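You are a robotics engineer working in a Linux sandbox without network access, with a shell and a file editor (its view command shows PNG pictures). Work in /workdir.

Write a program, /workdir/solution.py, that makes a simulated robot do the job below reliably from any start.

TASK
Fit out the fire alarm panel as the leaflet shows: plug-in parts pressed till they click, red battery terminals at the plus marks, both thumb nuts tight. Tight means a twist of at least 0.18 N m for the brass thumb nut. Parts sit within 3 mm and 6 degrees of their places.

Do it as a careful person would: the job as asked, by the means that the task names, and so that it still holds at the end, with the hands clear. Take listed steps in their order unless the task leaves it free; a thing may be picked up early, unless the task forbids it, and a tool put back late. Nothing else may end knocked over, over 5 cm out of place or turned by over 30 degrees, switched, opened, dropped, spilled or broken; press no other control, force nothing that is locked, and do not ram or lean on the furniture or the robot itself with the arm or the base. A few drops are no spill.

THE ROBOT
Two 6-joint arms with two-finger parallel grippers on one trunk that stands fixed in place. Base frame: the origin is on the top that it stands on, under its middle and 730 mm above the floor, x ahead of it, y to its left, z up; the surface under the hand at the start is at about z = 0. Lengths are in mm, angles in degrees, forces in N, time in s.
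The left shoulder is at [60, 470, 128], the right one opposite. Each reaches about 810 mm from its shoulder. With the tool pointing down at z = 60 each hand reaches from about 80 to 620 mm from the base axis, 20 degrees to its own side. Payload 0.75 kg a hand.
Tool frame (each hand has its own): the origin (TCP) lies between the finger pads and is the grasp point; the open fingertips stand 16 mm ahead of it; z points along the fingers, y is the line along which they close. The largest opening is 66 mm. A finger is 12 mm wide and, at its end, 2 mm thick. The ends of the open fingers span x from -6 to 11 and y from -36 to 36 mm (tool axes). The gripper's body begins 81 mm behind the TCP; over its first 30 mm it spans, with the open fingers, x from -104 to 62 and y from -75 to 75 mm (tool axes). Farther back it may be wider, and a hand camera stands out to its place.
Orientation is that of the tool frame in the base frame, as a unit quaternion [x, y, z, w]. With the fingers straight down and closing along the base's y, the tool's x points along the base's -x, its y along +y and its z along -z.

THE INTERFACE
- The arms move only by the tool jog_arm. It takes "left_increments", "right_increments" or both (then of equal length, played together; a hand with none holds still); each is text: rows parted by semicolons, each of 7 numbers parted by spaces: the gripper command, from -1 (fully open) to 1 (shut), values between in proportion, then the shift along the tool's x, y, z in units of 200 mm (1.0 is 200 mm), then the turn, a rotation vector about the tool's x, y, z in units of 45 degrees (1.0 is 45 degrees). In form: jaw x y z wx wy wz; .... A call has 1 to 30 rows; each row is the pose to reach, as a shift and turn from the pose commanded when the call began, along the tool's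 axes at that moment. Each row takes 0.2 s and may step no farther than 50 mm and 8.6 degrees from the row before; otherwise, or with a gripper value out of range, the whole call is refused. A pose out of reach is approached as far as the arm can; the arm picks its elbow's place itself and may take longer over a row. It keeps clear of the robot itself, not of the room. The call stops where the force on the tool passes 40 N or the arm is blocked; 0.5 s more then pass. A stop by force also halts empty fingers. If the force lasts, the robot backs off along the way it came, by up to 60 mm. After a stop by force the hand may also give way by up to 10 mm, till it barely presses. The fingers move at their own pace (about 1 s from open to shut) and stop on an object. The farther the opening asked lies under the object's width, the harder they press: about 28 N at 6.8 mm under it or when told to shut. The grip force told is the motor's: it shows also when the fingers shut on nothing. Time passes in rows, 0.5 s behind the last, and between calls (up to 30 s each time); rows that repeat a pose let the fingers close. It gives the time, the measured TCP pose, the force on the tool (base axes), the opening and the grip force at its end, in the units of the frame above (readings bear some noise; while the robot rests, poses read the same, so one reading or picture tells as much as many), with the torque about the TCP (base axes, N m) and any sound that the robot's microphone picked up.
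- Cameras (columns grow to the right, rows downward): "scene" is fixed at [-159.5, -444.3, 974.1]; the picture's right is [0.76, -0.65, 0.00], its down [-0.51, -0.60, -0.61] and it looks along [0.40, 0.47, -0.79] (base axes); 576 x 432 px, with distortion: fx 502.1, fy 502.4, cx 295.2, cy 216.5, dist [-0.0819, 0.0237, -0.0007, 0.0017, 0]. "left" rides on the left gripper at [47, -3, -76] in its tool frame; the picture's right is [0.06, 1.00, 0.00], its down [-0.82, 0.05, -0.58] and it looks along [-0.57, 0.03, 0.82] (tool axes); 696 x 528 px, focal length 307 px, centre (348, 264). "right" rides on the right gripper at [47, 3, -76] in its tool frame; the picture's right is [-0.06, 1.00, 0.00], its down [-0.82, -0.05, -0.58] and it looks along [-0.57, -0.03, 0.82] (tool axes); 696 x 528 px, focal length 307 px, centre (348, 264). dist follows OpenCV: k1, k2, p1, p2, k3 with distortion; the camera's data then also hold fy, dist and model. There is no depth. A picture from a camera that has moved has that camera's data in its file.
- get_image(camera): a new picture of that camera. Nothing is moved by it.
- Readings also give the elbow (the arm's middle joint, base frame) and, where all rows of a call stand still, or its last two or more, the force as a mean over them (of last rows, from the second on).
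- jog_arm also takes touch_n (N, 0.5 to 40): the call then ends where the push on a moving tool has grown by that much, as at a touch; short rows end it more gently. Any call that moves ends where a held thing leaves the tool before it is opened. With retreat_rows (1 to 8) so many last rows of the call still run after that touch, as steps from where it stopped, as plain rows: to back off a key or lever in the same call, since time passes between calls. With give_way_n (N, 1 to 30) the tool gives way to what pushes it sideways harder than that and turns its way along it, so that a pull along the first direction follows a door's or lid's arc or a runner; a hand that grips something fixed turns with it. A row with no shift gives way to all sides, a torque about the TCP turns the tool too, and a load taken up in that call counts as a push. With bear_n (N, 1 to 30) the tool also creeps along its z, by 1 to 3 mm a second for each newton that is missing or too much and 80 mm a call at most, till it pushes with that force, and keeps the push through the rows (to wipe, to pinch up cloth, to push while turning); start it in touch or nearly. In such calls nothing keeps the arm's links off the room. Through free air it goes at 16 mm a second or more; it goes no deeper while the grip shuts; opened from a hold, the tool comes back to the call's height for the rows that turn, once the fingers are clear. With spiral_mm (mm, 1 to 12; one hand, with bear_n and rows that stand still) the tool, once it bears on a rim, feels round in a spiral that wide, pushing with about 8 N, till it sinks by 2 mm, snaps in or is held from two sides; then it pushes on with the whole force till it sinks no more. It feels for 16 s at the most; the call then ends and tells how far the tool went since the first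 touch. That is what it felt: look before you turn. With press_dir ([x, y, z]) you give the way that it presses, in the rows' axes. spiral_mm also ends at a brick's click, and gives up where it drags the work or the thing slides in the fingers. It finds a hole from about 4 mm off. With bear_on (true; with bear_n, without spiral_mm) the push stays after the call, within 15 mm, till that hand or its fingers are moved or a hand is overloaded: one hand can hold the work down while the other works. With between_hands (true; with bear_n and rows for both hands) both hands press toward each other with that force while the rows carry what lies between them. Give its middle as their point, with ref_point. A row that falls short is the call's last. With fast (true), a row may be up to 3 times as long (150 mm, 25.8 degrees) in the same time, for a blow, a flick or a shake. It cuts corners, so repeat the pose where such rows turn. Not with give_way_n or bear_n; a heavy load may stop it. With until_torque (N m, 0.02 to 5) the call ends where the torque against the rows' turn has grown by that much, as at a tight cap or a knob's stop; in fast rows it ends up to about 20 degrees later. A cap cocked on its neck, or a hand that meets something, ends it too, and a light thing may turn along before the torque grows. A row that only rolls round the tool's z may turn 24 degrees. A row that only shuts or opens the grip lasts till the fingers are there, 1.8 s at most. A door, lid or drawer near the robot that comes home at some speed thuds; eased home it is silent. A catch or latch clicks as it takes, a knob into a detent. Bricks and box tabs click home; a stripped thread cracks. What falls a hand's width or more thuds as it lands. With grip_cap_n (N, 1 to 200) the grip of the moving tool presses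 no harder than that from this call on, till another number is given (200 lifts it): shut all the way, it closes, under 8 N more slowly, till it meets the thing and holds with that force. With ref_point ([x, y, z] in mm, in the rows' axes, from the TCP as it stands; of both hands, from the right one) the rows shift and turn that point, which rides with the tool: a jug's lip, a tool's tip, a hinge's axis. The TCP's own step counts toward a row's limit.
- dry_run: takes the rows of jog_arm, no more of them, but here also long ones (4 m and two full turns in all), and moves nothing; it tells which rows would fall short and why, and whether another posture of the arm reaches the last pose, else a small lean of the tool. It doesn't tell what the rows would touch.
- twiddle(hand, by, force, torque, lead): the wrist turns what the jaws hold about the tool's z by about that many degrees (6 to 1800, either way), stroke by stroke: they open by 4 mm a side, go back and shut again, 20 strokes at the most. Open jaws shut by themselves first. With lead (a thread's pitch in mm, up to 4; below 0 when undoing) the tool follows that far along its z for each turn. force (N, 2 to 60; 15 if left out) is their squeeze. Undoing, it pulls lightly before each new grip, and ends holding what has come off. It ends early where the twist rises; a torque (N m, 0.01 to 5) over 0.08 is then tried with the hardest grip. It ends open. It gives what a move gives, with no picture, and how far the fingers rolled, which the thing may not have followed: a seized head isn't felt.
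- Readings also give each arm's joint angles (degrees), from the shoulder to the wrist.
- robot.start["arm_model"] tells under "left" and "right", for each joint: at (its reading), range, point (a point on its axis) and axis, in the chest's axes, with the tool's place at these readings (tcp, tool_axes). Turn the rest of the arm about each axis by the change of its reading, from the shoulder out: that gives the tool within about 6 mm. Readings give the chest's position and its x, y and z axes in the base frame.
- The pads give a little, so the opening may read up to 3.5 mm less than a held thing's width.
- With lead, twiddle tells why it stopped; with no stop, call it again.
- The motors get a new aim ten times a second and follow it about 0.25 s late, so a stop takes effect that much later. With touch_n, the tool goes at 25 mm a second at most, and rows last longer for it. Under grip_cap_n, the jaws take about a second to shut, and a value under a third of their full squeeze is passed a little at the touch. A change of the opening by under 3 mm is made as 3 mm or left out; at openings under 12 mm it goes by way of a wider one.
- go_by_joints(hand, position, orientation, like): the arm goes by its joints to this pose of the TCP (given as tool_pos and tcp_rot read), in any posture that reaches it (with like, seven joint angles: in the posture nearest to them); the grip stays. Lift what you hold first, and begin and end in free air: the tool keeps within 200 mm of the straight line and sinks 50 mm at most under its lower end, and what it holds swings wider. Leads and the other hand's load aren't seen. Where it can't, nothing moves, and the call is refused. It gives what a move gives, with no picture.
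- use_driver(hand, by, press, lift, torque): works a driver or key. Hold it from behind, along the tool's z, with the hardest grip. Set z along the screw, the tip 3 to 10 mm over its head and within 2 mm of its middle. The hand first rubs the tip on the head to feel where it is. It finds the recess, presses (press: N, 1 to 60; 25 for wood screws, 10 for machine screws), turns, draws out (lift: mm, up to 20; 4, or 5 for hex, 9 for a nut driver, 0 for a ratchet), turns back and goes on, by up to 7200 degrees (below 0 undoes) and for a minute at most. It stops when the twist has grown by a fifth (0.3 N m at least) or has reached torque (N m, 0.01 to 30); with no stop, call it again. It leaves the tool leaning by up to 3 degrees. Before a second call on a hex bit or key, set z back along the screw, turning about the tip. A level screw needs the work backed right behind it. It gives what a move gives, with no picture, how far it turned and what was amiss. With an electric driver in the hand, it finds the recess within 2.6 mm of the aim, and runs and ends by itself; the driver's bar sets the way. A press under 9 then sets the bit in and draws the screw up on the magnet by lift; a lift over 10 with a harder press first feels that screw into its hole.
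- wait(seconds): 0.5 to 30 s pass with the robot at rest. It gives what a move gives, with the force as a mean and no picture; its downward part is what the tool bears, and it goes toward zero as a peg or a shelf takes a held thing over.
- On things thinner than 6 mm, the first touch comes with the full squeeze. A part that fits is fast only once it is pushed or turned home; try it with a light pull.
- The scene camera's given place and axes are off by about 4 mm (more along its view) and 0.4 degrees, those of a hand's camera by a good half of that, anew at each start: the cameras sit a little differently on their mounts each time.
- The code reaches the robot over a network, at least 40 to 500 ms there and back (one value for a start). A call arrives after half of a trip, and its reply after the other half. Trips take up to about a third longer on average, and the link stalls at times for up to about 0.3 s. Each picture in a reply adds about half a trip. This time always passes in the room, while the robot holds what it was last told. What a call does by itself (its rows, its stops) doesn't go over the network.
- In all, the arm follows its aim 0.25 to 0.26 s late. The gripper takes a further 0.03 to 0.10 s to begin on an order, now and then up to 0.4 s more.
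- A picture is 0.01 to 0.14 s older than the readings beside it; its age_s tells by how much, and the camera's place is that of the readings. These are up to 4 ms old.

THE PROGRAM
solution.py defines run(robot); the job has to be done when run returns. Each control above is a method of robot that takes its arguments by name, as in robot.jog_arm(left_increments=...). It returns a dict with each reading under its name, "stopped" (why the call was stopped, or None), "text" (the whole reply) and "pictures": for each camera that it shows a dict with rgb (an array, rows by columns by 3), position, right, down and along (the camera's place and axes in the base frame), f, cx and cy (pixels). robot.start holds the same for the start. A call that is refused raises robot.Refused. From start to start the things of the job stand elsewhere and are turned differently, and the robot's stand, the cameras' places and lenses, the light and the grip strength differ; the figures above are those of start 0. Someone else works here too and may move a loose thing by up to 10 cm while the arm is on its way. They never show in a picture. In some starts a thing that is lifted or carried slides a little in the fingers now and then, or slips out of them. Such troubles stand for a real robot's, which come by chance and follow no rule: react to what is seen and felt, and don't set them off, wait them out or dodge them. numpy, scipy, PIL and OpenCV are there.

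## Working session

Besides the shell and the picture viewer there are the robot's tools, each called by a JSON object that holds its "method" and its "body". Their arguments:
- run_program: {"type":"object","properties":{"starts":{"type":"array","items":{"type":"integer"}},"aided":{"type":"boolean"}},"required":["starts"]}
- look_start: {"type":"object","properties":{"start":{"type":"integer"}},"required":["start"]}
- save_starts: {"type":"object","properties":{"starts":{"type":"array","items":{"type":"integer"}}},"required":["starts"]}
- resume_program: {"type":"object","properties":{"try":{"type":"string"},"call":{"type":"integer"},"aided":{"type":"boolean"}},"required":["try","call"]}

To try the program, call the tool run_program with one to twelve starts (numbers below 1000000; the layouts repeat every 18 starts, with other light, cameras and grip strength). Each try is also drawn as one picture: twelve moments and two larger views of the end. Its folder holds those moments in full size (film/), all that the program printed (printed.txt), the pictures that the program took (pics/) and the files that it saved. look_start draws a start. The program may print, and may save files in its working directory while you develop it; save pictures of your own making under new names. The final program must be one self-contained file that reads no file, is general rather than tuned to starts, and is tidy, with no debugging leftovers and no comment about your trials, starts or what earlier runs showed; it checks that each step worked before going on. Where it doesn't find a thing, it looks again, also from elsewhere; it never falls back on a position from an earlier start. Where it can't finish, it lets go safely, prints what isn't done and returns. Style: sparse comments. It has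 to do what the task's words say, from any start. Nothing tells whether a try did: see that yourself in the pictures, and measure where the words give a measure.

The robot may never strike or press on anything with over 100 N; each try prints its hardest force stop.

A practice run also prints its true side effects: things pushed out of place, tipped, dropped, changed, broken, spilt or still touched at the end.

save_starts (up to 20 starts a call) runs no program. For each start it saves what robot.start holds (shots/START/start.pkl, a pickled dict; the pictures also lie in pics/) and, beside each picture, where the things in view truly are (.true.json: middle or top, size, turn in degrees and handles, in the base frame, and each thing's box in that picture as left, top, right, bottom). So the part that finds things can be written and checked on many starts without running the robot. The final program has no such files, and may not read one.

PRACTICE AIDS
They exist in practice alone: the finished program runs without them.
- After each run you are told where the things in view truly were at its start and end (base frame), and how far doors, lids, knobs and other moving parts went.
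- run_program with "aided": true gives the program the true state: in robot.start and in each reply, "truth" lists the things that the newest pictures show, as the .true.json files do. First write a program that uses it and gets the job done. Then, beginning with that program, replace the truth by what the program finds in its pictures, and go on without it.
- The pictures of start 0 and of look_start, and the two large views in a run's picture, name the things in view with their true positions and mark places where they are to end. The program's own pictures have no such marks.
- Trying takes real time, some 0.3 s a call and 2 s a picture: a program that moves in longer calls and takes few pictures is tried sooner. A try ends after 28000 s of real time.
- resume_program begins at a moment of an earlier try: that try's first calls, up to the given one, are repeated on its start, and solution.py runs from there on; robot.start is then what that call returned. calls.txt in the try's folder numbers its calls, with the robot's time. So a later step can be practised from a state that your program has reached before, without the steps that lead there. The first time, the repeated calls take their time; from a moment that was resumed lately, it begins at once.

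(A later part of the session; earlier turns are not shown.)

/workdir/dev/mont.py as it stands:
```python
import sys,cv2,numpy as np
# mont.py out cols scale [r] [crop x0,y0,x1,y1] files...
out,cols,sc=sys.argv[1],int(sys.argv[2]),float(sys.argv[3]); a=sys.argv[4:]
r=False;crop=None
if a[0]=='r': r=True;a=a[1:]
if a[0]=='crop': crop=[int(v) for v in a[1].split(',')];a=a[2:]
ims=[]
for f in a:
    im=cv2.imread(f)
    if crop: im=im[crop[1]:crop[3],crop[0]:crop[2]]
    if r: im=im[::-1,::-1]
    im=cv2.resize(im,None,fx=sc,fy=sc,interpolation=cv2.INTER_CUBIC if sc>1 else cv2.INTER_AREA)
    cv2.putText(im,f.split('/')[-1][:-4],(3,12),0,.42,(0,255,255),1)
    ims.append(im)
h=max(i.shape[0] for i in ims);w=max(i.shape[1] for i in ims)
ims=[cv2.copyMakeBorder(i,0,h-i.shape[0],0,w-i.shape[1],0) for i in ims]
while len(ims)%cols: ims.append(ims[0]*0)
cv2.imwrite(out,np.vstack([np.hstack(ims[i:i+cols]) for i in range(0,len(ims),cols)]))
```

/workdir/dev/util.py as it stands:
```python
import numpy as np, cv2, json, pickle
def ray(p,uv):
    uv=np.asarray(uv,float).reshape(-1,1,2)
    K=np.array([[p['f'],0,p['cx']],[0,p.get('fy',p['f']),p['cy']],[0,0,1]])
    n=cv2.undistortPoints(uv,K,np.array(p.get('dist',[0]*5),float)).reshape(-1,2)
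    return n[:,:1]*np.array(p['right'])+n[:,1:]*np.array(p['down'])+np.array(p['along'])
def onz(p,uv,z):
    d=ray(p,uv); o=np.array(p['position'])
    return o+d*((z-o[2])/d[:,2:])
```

View /tmp/a.png

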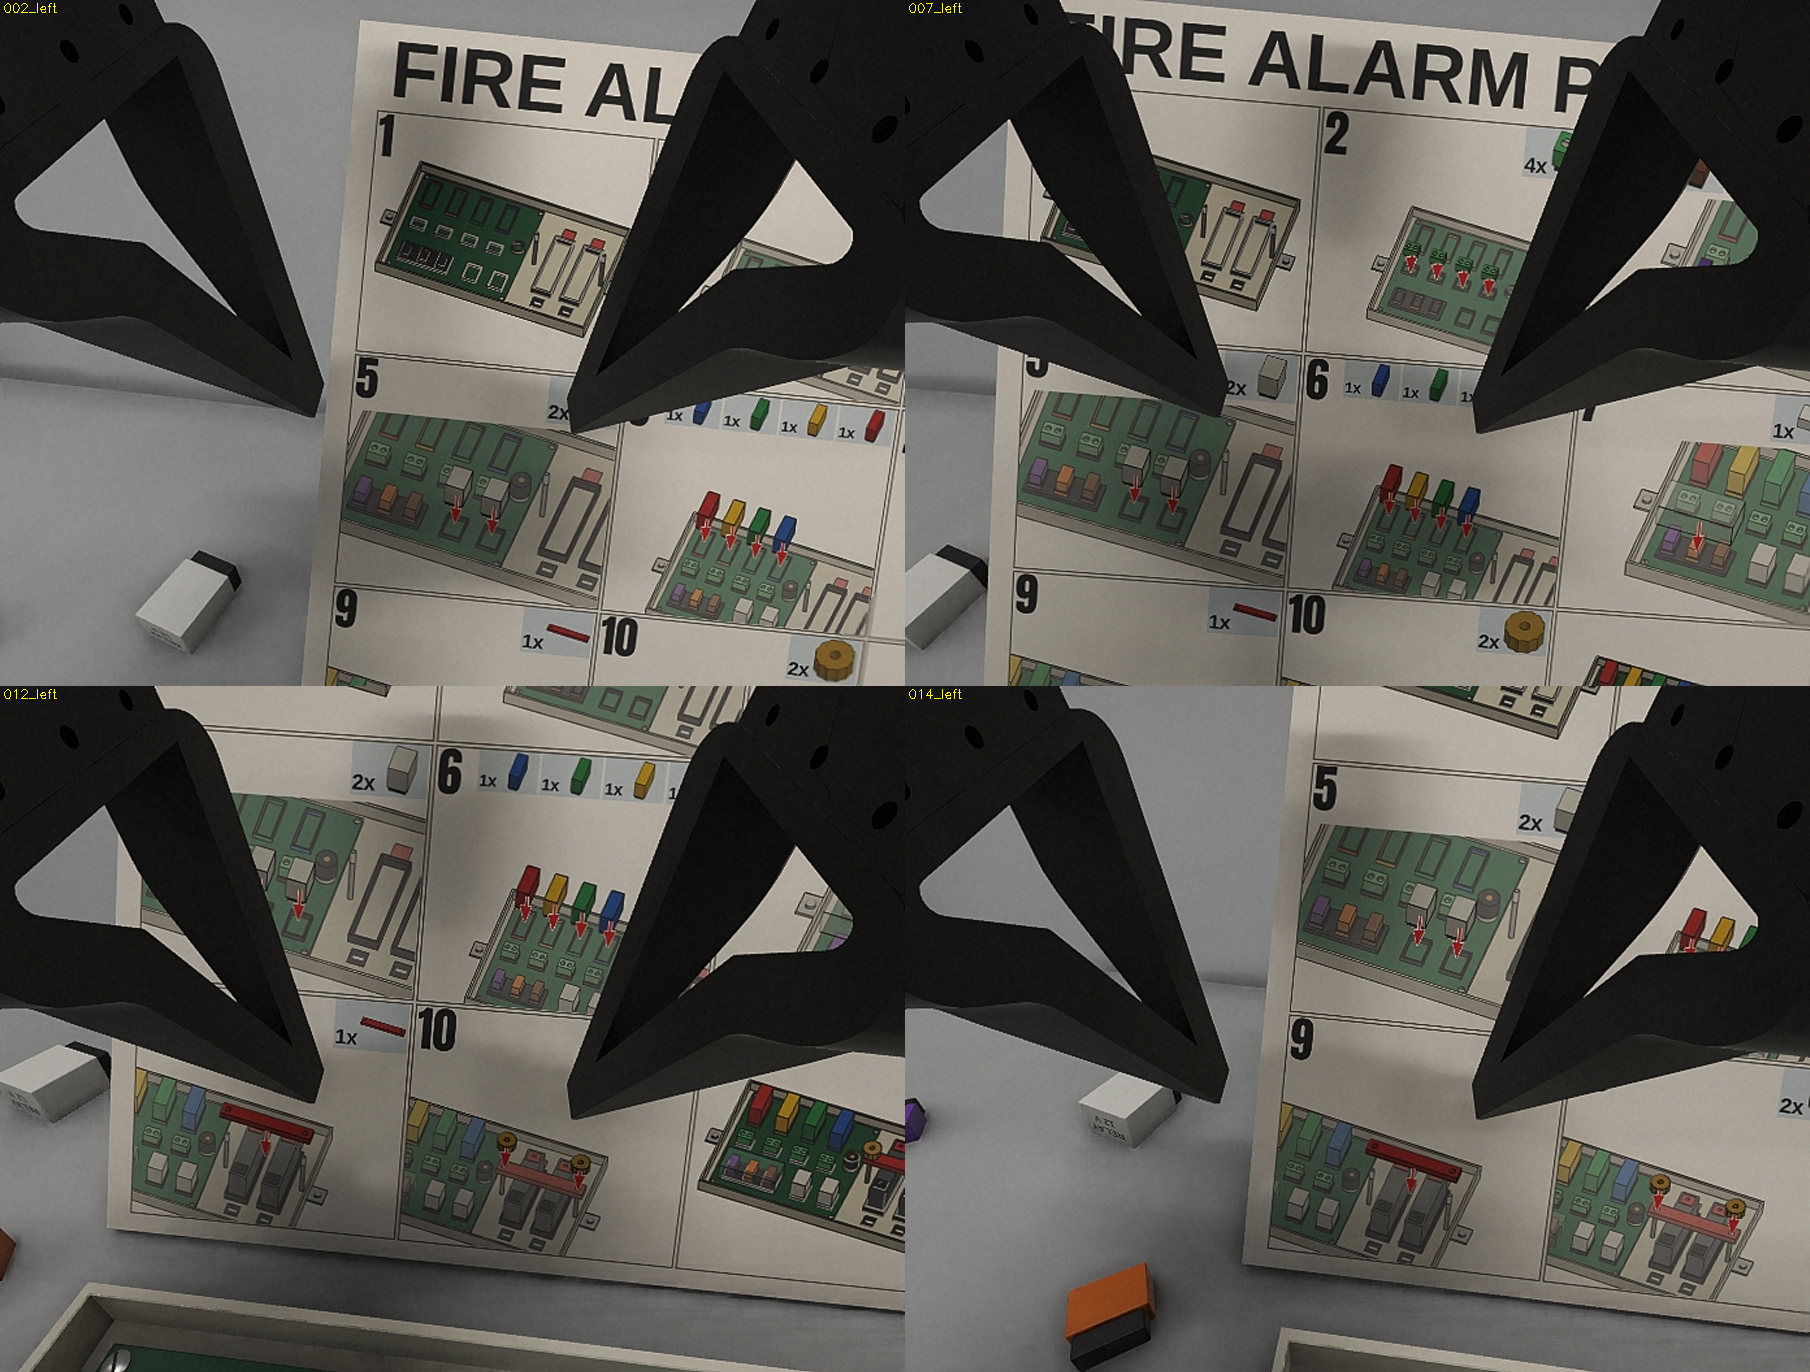

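```bash
cd /workdir; cat > dev/base.py <<'E'
import numpy as np, cv2, pickle, time
from scipy.spatial.transform import Rotation as Rot
np.set_printoptions(suppress=True,linewidth=200,precision=2)
DOWN=np.diag([-1.,1,-1])
def rot(axis,deg):
    a=np.array({'x':[1,0,0],'y':[0,1,0],'z':[0,0,1]}[axis] if isinstance(axis,str) else axis,float)
    return Rot.from_rotvec(a/np.linalg.norm(a)*np.radians(deg)).as_matrix()
UP,OFF,FORE,TOOL=305.94,11.31,300.,199.7
LIM=np.array([[-175,175],[-104,70],[2,178],[-175,175],[-105,126],[-175,175.]])
def fk(side,q):
    s=-1 if side=='left' else 1
    Rz=rot('z',s*q[0]); A=Rz@rot('y',q[1]+q[2])
    w=np.array([60,-470.*s,128])+Rz@rot('y',q[1]+OFF)@[0,0,UP]+A[:,2]*FORE
    R=A@rot('z',s*q[3])@rot('y',q[4])@rot('z',s*q[5])
    return w+R[:,2]*TOOL,R
def ik(side,p,R):
    s=-1 if side=='left' else 1
    w=np.array(p)-R[:,2]*TOOL-[60,-470.*s,128]; d=np.linalg.norm(w)
    if d>UP+FORE-1: return None
    psi=np.degrees(np.arctan2(w[1],w[0]))
    e=np.degrees(np.arccos((d*d-UP**2-FORE**2)/(2*UP*FORE)))
    a=np.degrees(np.arctan2(np.hypot(*w[:2]),w[2])-np.arccos((d*d+UP**2-FORE**2)/(2*d*UP)))
    M=(rot('z',psi)@rot('y',a+e)).T@R
    return np.array([s*psi,a-OFF,e+OFF,s*np.degrees(np.arctan2(M[1,2],M[0,2])),np.degrees(np.arccos(M[2,2])),s*np.degrees(np.arctan2(M[2,1],-M[2,0]))])
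def ok(side,p,R):
    q=ik(side,p,R)
    return q is not None and (q>LIM[:,0]+2).all() and (q<LIM[:,1]-2).all() and q[2]>20
LOG=[]
class Hand:
    def __init__(s,robot,side):
        s.robot,s.side=robot,side; s.read(robot.start); s.cp,s.cR=s.p.copy(),s.R.copy(); s.g=-1
    def read(s,r):
        s.r=r; s.p=np.array(r[s.side+'_tool_pos'],float); s.R=Rot.from_quat(r[s.side+'_tcp_rot']).as_matrix()
        s.F=np.array(r[s.side+'_contact_force']); s.gap=r[s.side+'_finger_gap']; s.q=np.delete(r[s.side+'_joint angles'],2)
    def rows(s,p,R,g,step=30,dstep=8,hold=0):
        d=s.cR.T@(p-s.cp); w=Rot.from_matrix(s.cR.T@R).as_rotvec(degrees=True)
        n=int(max(1,np.ceil(np.linalg.norm(d)/step),np.ceil(np.linalg.norm(w)/dstep)))
        ts=list(np.arange(1,n+1)/n)+[1]*hold
        return '; '.join(' '.join('%.5f'%v for v in [g,*(d*t/200),*(w*t/45)]) for t in ts)
    def move(s,p=None,R=None,g=None,step=30,dstep=8,hold=0,**kw):
        p=s.cp if p is None else np.array(p,float); R=s.cR if R is None else R
        if g is not None: s.g=g
        r=s.robot.jog_arm(**{s.side+'_increments':s.rows(p,R,s.g,step,dstep,hold)},**kw)
        s.read(r); s.cp,s.cR=p.copy(),R.copy()
        qc=ik(s.side,p,R)
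        print(s.side[0],'t',r['time_s'],'cmd',p.round(1),'err',(s.p-p).round(1),'F',s.F,'gap',s.gap,'dq',None if qc is None else (s.q-qc).round(2),r['stopped'])
        LOG.append(dict(kind='move',side=s.side,cp=p,cR=R,r={k:v for k,v in r.items() if k!='pictures'}))
        return r
    def look(s):
        r=s.robot.get_image(camera=s.side); pic=r['pictures'][s.side]
        LOG.append(dict(kind='pic',side=s.side,pic=pic,p=s.p,R=s.R,q=s.q,gap=s.gap,truth=r.get('truth')))
        return pic
    def view(s,pt,dist,yaw=0,tilt=0,ray=(-47,0,84)):
        R=rot('z',yaw)@rot('y',-tilt)@DOWN
        ray=np.array(ray)/np.linalg.norm(ray)
        p=np.array(pt,float)-R@ray*dist-R@[47,0,-76]
        if not ok(s.side,p,R): print('unreachable',pt,dist,yaw,tilt); return
        if np.linalg.norm(p-s.cp)>60 or True:
            s.move(p,R,hold=1)
        return s.look()
def save(): pickle.dump(LOG,open('log.pkl','wb'))
E
cat dev/base.py > solution.py; cat >> solution.py <<'E'
def run(robot):
    L=Hand(robot,'left'); Rr=Hand(robot,'right')
    print(fk('left',L.q),L.p,ik('left',L.p,L.R),L.q)
    up=np.array([.5,0,.866])
    # panel, left hand
    for pt,d,yaw,tilt in [((390,150,10),260,0,-20),((390,110,10),220,-45,-10),((430,170,10),170,-20,-10),((340,170,10),170,0,-20),((340,90,10),170,-20,-15),((430,90,10),170,-45,0),((390,130,10),170,-90,0),((390,0,10),220,-60,10)]:
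        L.view(pt,d,yaw,tilt)
    # parts
    for pt,d,yaw,tilt in [((225,95,8),140,0,0),((201,49,8),140,0,0),((201,49,8),140,-90,0),((250,170,8),140,0,0),((250,170,8),140,-90,0),((250,251,8),160,0,0),((250,251,8),160,90,0),((310,314,8),150,90,0),((310,314,8),150,-30,0)]:
        L.move(L.cp+[0,0,40]); L.view(pt,d,yaw,tilt)
    L.move([300,330,250],DOWN)
    Rr.move([380,-300,260],rot('z',30)@DOWN)
    for v,y in [(205,20),(205,-90),(120,-90),(120,10),(50,-80)]:
        Rr.view(np.array([521,y,0])+up*v,190,15,30,ray=(-35,0,84))
    Rr.move([380,-150,200],DOWN)
    for pt,d,yaw,tilt in [((390,-40,10),260,0,-10),((390,-40,10),220,45,0),((390,-40,30),200,90,0),((390,40,10),240,60,0),((240,-25,10),160,0,0),((240,-25,10),140,90,20),((180,-230,10),180,0,0),((180,-230,10),180,90,0),((335,-273,10),200,0,0),((430,-260,40),220,45,0)]:
        Rr.move(Rr.cp+[0,0,40]); Rr.view(pt,d,yaw,tilt)
    Rr.move([300,-250,250],DOWN)
    save()
E
python3 - <<'E'
import sys; sys.path.insert(0,'/workdir/dev')
from util import *
p=pickle.load(open('/workdir/shots/0/start.pkl','rb'))['pictures']['scene']
print(onz(p,np.array([(416,716),(556,978),(638,948),(812,1270)])/4+(150,40),12))
E
```

```text
[[ 244.30005841  185.57239711   12.        ]
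 [ 192.23354329   -8.7949263    12.        ]
 [ 239.28623662  -23.57768012   12.        ]
 [ 181.75470423 -221.12045191   12.        ]]
```

{"method": "run_program", "body": {"starts": [0]}}

```text
start 0: the program ran to its end; ended at 136 s after 85 calls; force stops 0; side effects: none; picture: runs/004_start0/film.png
truly, at the start (base frame, mm): standby battery middle [426.0, -213.0, 29.0], turned -86.0 degrees; standby battery middle [438.0, -320.0, 29.0], turned 113.0 degrees; red clamp bar middle [335.0, -273.0, 5.0], turned -78.0 degrees; red zone module middle [250.0, 251.0, 9.0], turned -86.0 degrees; green terminal plug middle [123.0, 151.0, 8.0], turned -147.0 degrees; yellow zone module middle [202.0, 421.0, 9.0], turned 10.0 degrees; green terminal plug middle [225.0, 95.0, 8.0], turned 14.0 degrees; green zone module middle [424.0, 292.0, 9.0], turned 109.0 degrees; green terminal plug middle [182.0, 168.0, 8.0], turned 94.0 degrees; blue zone module middle [361.0, 490.0, 9.0], turned 147.0 degrees; green terminal plug middle [201.0, 49.0, 8.0], turned -13.0 degrees; purple fuse middle [553.0, 421.0, 6.0], turned 35.0 degrees; orange fuse middle [492.0, 272.0, 6.0], turned -148.0 degrees; brown fuse middle [333.0, 308.0, 6.0], turned 118.0 degrees; white relay middle [288.0, 320.0, 11.0], turned 90.0 degrees; white relay middle [582.0, 315.0, 11.0], turned -14.0 degrees
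truly, at the end (base frame, mm): standby battery middle [426.0, -213.0, 29.0], turned -86.0 degrees; standby battery middle [438.0, -320.0, 29.0], turned 113.0 degrees; red clamp bar middle [335.0, -273.0, 5.0], turned -78.0 degrees; red zone module middle [250.0, 251.0, 9.0], turned -86.0 degrees; green terminal plug middle [123.0, 151.0, 8.0], turned -147.0 degrees; yellow zone module middle [202.0, 421.0, 9.0], turned 10.0 degrees; green terminal plug middle [225.0, 95.0, 8.0], turned 14.0 degrees; green zone module middle [424.0, 292.0, 9.0], turned 109.0 degrees; green terminal plug middle [182.0, 168.0, 8.0], turned 94.0 degrees; blue zone module middle [361.0, 490.0, 9.0], turned 147.0 degrees; green terminal plug middle [201.0, 49.0, 8.0], turned -13.0 degrees; purple fuse middle [553.0, 421.0, 6.0], turned 35.0 degrees; orange fuse middle [492.0, 272.0, 6.0], turned -148.0 degrees; brown fuse middle [333.0, 308.0, 6.0], turned 118.0 degrees; white relay middle [288.0, 320.0, 11.0], turned 90.0 degrees; white relay middle [582.0, 315.0, 11.0], turned -14.0 degrees
-1.04  0.02 -0.19] None
r t 90.9 cmd [337.5 -40.  212.5] err [ 1.4 -1.6 -3.6] F [-2.9 -4.5 -1.3] gap 66.0 dq [ 0.18 -0.17  0.97 -1.21 -0.43 -0.42] None
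r t 93.3 cmd [347.3 -82.7 126. ] err [  1.6  -0.4 -11.6] F [ 2.3  4.6 -0.1] gap 66.0 dq [ 0.17  1.75 -0.57 -0.8   0.42  0.37] None
r t 95.3 cmd [347.3 -82.7 166. ] err [  0.8  -1.5 -17. ] F [ 0.9  0.3 -1.4] gap 66.0 dq [ 0.17  1.84  0.33 -0.8  -0.07  0.27] None
r t 97.6 cmd [390.  -90.7 128.5] err [ 0.2 -1.9 -1.8] F [ 0.2 -1.2  0.9] gap 66.0 dq [ 0.12  0.17  0.13 -0.8   0.1   0.42] None
r t 99.6 cmd [390.  -90.7 168.5] err [-0.2 -2.6 -8.7] F [-1.  -2.3 -1.9] gap 66.0 dq [ 0.12  0.44  0.93 -0.8  -0.37  0.42] None
r t 101.5 cmd [354.9 -20.8 143.4] err [-0.  -1.8 -4.4] F [-3.2 -4.2 -1.5] gap 66.0 dq [ 0.18  0.46  0.08 -0.9   0.36 -0.02] None
r t 103.3 cmd [354.9 -20.8 183.4] err [-0.  -1.7 -4. ] F [-2.9 -5.2 -2.4] gap 66.0 dq [ 0.18  0.27  0.34 -0.9   0.18  0.08] None
r t 106.1 cmd [208.9 -25.   73.6] err [  2.6  -2.3 -12.6] F [1.5 4.9 0. ] gap 66.0 dq [-0.    1.85 -0.49 -0.9   0.44 -0.  ] None
r t 108.2 cmd [208.9 -25.  113.6] err [  1.7  -5.3 -17.5] F [ 0.2 -0.4 -1.5] gap 66.0 dq [-0.    1.62  0.82 -0.9  -0.14 -0.  ] None
r t 111.7 cmd [240.  -60.9  46.1] err [ 1.7 -1.6 -8.6] F [ 1.5  3.3 -0.8] gap 66.0 dq [ 0.04  1.24 -0.28 -1.38 -0.06  1.  ] None
r t 113.7 cmd [240.  -60.9  86.1] err [  0.   -5.2 -15.4] F [-0.1 -0.3 -2.6] gap 66.0 dq [ 0.04  1.47  0.78 -1.16 -0.44  0.53] None
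r t 117.2 cmd [ 139.1 -230.    91.1] err [ 3.8  1.  -2.2] F [ 1.2  3.  -0.5] gap 66.0 dq [-0.06  0.98 -0.54 -1.   -0.04  0.14] None
r t 119.1 cmd [ 139.1 -230.   131.1] err [ 2.  -4.5 -7.9] F [ 0.1 -0.2 -1.6] gap 66.0 dq [-0.06  0.95  0.73 -0.9  -0.28  0.14] None
r t 122.7 cmd [ 180.  -270.9   91.1] err [ 1.4  0.4 -0.4] F [1.1 1.2 0.9] gap 66.0 dq [ 0.58  0.53 -0.46 -1.1   0.24  0.98] None
r t 124.8 cmd [ 180.  -270.9  131.1] err [ 0.2 -2.4 -6.2] F [-0.1  0.4 -1.3] gap 66.0 dq [ 0.48  0.96  0.49 -1.1  -0.15  0.88] None
r t 128.4 cmd [ 284.3 -273.   108.5] err [-1.1 -2.5 -0.8] F [-2.8 -1.6  0. ] gap 66.0 dq [ 0.31 -0.    0.26 -0.9   0.25  0.21] None
r t 130.4 cmd [ 284.3 -273.   148.5] err [-1.1 -2.7 -8. ] F [ 0.1 -0.1 -2. ] gap 66.0 dq [ 0.31  0.85  0.69 -0.8  -0.24  0.31] None
r t 132.9 cmd [ 387.3 -302.7  156. ] err [-2.4  0.  -0.7] F [-1.9 -1.  -1.4] gap 66.0 dq [ 0.33 -0.18  0.43 -0.4  -0.15  0.63] None
r t 135.7 cmd [ 300. -250.  250.] err [ 1.5 -0.5 -8.4] F [ 0.7  0.2 -1.9] gap 66.0 dq [ 0.19  1.13  0.4  -0.7  -0.02 -0.11] None
```

```bash
cd /workdir/runs/004_start0; head -40 printed.txt | cut -c1-170; ls pics | grep png | tr '\n' ' '; ls; python3 - <<'E'
import pickle,cv2,os
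L=[l for l in pickle.load(open('log.pkl','rb')) if l['kind']=='pic']
os.makedirs('p',exist_ok=True)
for i,l in enumerate(L): cv2.imwrite(f'p/{i:02d}.png',l['pic']['rgb'][...,::-1])
print(len(L))
E
python3 /workdir/dev/mont.py /tmp/a.png 2 1.2 r p/00.png p/01.png p/02.png p/03.png
```

```text
(array([375.47, 345.36, 263.  ]), array([[-1.  ,  0.  , -0.01],
       [ 0.  ,  1.  ,  0.  ],
       [ 0.01,  0.  , -1.  ]])) [374.9 345.3 262.5] [21.59 -3.09 87.09  0.02 96.98 21.6 ] [21.5 -3.1 87.   0.1 96.9 21.5]
l t 2.6 cmd [366.5 150.  179.1] err [ 1.   0.8 -0. ] F [-2.7  2.4 -0.9] gap 66.0 dq [ 0.01  0.04 -0.1  -0.31 -0.01 -0.32] None
l t 5.8 cmd [362.2 137.8 134.7] err [ 2.3 -0.4 -7.6] F [ 3.1 -3.5  0.3] gap 66.0 dq [-0.01  1.6  -0.93 -0.34  0.54  0.21] None
l t 8.3 cmd [408.5 177.8  87.5] err [1.9 0.3 4.2] F [ 0.3 -0.1  1.6] gap 66.0 dq [-0.08 -0.13 -0.51 -0.19  0.35 -0.22] None
l t 10.8 cmd [330.9 170.   90.3] err [ 3.4  1.8 -5.9] F [ 3.2 -3.1  0. ] gap 66.0 dq [-0.29  1.27 -0.66 -0.54  0.21 -0.21] None
l t 13.2 cmd [324.9  95.5  89.2] err [-0.6  2.7 -1.1] F [-2.9  3.5  0.1] gap 66.0 dq [ 0.04 -0.23  0.75 -0.44 -0.31  0.35] None
l t 15.8 cmd [404.5 115.5  82.4] err [-0.3 -0.5 -7.9] F [ 3.2 -2.1  0.7] gap 66.0 dq [ 0.08  1.27 -0.59 -0.2   0.42  0.18] None
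l t 18.8 cmd [390.  166.   82.4] err [ 0.6  0.1 -7.3] F [ 1.7 -2.5  0.6] gap 66.0 dq [ 0.05  1.39 -0.66 -0.3   0.37  0.25] None
l t 21.4 cmd [350.2  69.  113.7] err [-0.3  2.8 -4.6] F [-0.7  2.2 -0.5] gap 66.0 dq [ 0.03  0.49  0.05 -0.4   0.6  -0.08] None
l t 23.3 cmd [350.2  69.  153.7] err [  1.1   1.8 -12.4] F [-0.1 -0.9 -2. ] gap 66.0 dq [-0.07  1.37  0.11 -0.45  0.15  0.07] None
l t 26.1 cmd [203.6  95.   54.2] err [ 3.9  2.  -5.6] F [ 1.7 -3.3 -0.8] gap 66.0 dq [-0.14  1.05 -0.34 -1.1   0.19  0.06] None
l t 28.0 cmd [203.6  95.   94.2] err [  3.1   5.1 -11.3] F [-0.2 -0.2 -1.2] gap 66.0 dq [-0.14  1.    0.8  -1.1  -0.61  0.16] None
l t 29.9 cmd [179.6  49.   54.2] err [ 3.3  3.6 -1.3] F [-0.4  3.5 -0.1] gap 66.0 dq [-0.24  0.04  0.34 -0.8   0.22  0.16] None
l t 31.9 cmd [179.6  49.   94.2] err [  2.7   4.2 -12.9] F [ 0.5 -0.3 -0.9] gap 66.0 dq [-0.14  1.23  0.73 -0.8  -0.47  0.16] None
l t 35.4 cmd [201.   70.4  54.2] err [ 1.6 -0.7 -1.4] F [-1.2 -1.9 -1. ] gap 66.0 dq [ 0.13  0.58 -0.61 -0.8   0.43  0.63] None
l t 37.4 cmd [201.   70.4  94.2] err [  0.7   2.8 -11.1] F [-0.9 -0.7 -1.4] gap 66.0 dq [ 0.13  1.41  0.25 -0.8  -0.06  0.73] None
l t 41.0 cmd [228.6 170.   54.2] err [ 2.4 -0.2 -3.3] F [ 1.3 -2.1 -0.4] gap 66.0 dq [-0.06  1.05 -0.79 -0.6   0.44 -0.06] None
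l t 43.0 cmd [228.6 170.   94.2] err [ 0.8  3.7 -8. ] F [ 0.  -0.7 -2.9] gap 66.0 dq [-0.06  0.97  0.46 -0.6  -0.32  0.14] None
l t 46.5 cmd [250.  191.4  54.2] err [ 1.  -2.1  3.6] F [0.  0.5 1.6] gap 66.0 dq [ 0.39 -0.33 -0.32 -0.7  -0.05  0.69] None
l t 48.5 cmd [250.  191.4  94.2] err [-0.4  1.  -7. ] F [ 0.4 -0.1 -2.2] gap 66.0 dq [ 0.29  0.96  0.25 -0.7  -0.41  0.49] None
l t 52.0 cmd [218.9 251.   71.6] err [ 2.4 -1.  -1.2] F [ 1.  -1.9  0.3] gap 66.0 dq [ 0.06  0.72 -0.52 -0.5  -0.1  -0.14] None
l t 54.0 cmd [218.9 251.  111.6] err [ 0.2  3.1 -5.7] F [ 0.2  0.7 -1. ] gap 66.0 dq [-0.04  0.42  0.66 -0.5  -0.68 -0.04] None
l t 57.5 cmd [250.  219.9  71.6] err [-1.1  2.6 -0.3] F [-1.2  1.6 -1.5] gap 66.0 dq [ 0.12 -0.2   0.35 -0.5   0.15 -0.38] None
l t 59.4 cmd [250.  219.9 111.6] err [ 0.4  1.6 -6.1] F [ 0.3 -0.4 -2. ] gap 66.0 dq [ 0.02  0.85  0.25 -0.5  -0.4  -0.38] None
l t 61.3 cmd [310.  287.8  62.9] err [ 1.6 -1.8  3. ] F [2.1 0.  0.6] gap 66.0 dq [ 0.21 -0.25 -0.35 -0.2  -0.11 -0.09] None
l t 63.2 cmd [310.  287.8 102.9] err [-2.1  2.5 -6.8] F [-0.3 -0.3 -1.9] gap 66.0 dq [ 0.01  0.48  0.87 -0.2  -0.85 -0.19] None
l t 67.3 cmd [287.3 327.1  62.9] err [ 2.9 -0.9  0.1] F [ 1.3 -0.8  0.1] gap 66.0 dq [-0.06  0.65 -0.7  -0.1   0.15 -0.06] None
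l t 70.3 cmd [300. 330. 250.] err [-0.1  1.6 -4.8] F [-0.2 -0.9 -1.4] gap 66.0 dq [-0.36  0.08  0.78  0.   -0.56 -0.76] None
r t 72.4 cmd [ 380. -300.  260.] err [-0.7 -1.8 -3.6] F [-3.1 -0.7 -1.4] gap 66.0 dq [ 0.02 -0.19  1.02 -0.4  -0.73  0.22] None
unreachable [623.5   20.   177.53] 190 15 30
r t 75.3 cmd [ 553.7 -108.7  250.6] err [-0.2  0.3 -2.7] F [-5.4 -4.2 -2.6] gap 66.0 dq [ 0.12  0.89 -1.34 -0.22  1.06 -0.42] None
r t 77.7 cmd [ 511.2 -108.7  177. ] err [  0.4   0.6 -15.3] F [4.  4.5 0.5] gap 66.0 dq [ 0.2   1.8  -0.4  -0.43  0.56 -0.07] None
r t 80.3 cmd [511.2  -8.7 177. ] err [ 0.  -0.1 -4.9] F [-2.1 -3.9 -1. ] gap 66.0 dq [ 0.07  0.92 -0.82 -0.31  0.61 -0.36] None
r t 83.0 cmd [476.2 -98.7 116.3] err [  1.9  -0.6 -12.9] F [ 3.4  3.7 -0.4] gap 66.0 dq [-0.01  1.83 -0.81 -0.4   0.65 -0.26] None
r t 85.5 cmd [ 380. -150.  200.] err [ -0.7  -1.5 -13.9] F [ 0.7  0.1 -1.8] gap 66.0 dq [ 0.4   1.09  1.06 -1.   -0.45  0.1 ] None
r t 86.8 cmd [ 380. -150.  240.] err [-0.6 -0.7 -6.4] F [-2.  -2.2 -1.7] gap 66.0 dq [ 0.3   0.23  1.04 -0.7  -0.37  0.1 ] None
r t 89.0 cmd [337.5 -40.  172.5] err [ 1.2 -1.6 -3.2] F [-3.3 -5.5 -1.6] gap 66.0 dq [ 0.18  0.2   0.21 -1.04  0.02 -0.19] None
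r t 90.9 cmd [337.5 -40.  212.5] err [ 1.4 -1.6 -3.6] F [-2.9 -4.5 -1.3] gap 66.0 dq [ 0.18 -0.17  0.97 -1.21 -0.43 -0.42] None
000_left.png 000_right.png 000_scene.png 002_left.png 005_left.png 007_left.png 009_left.png 012_left.png 014_left.png 017_left.png 019_left.png 023_left.png 026_left.png 030_left.png 034_left.png 038_left.png 042_left.png 046_left.png 050_left.png 054_left.png 059_right.png 062_right.png 064_right.png 067_right.png 072_right.png 075_right.png 079_right.png 083_right.png 086_right.png 090_right.png 094_right.png 097_right.png 101_right.png 105_right.png calls.txt
film
film.png
log.pkl
pics
printed.txt
solution.py
31
```

View /tmp/a.png

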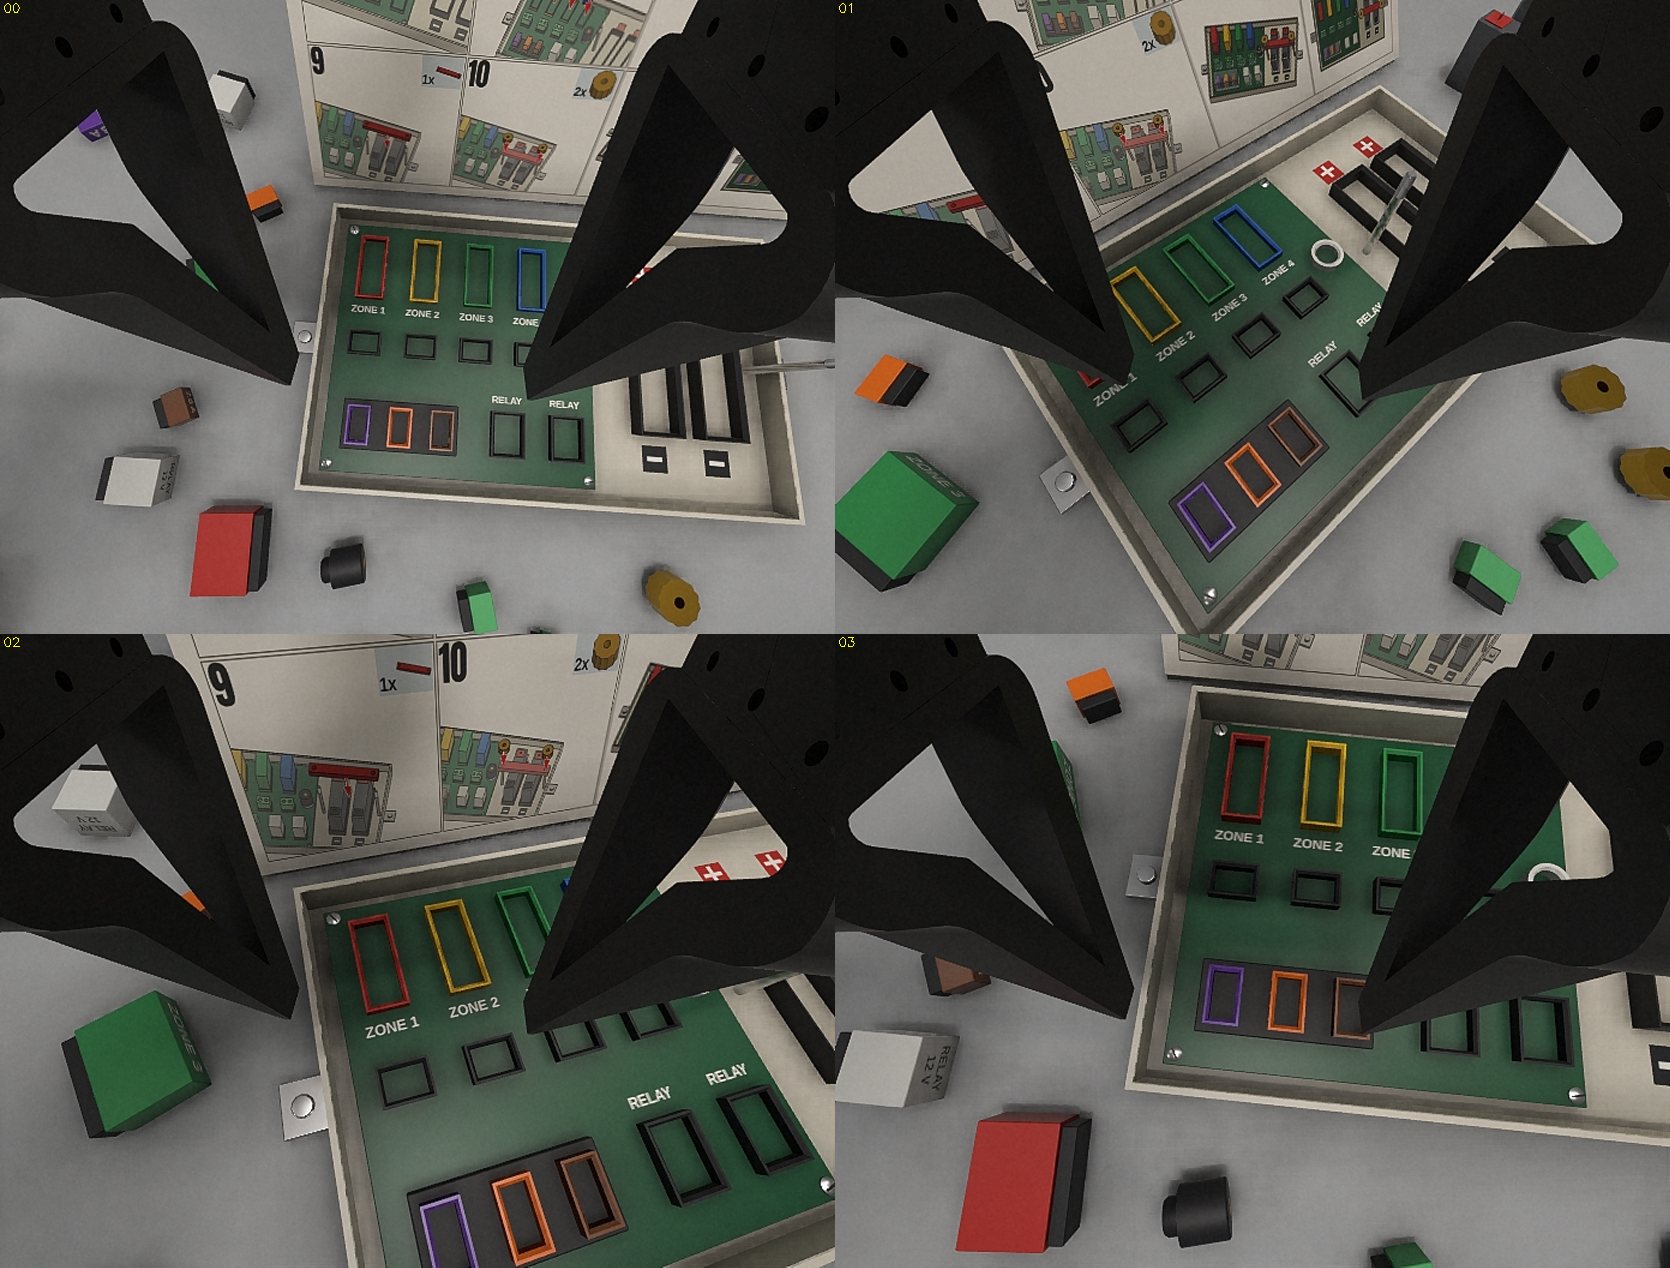

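```bash
cd /workdir/runs/004_start0; python3 /workdir/dev/mont.py /tmp/a.png 2 1.2 r p/17.png p/18.png p/19.png p/20.png;  python3 /workdir/dev/mont.py /tmp/b.png 3 0.9 r p/21.png p/22.png p/23.png p/26.png p/27.png p/28.png p/29.png p/30.png p/24.png; python3 /workdir/dev/mont.py /tmp/c.png 3 1.3 r crop 140,0,560,250 p/08.png p/09.png p/10.png p/11.png p/12.png p/13.png p/14.png p/15.png p/16.png
```

```text
(no output)
```

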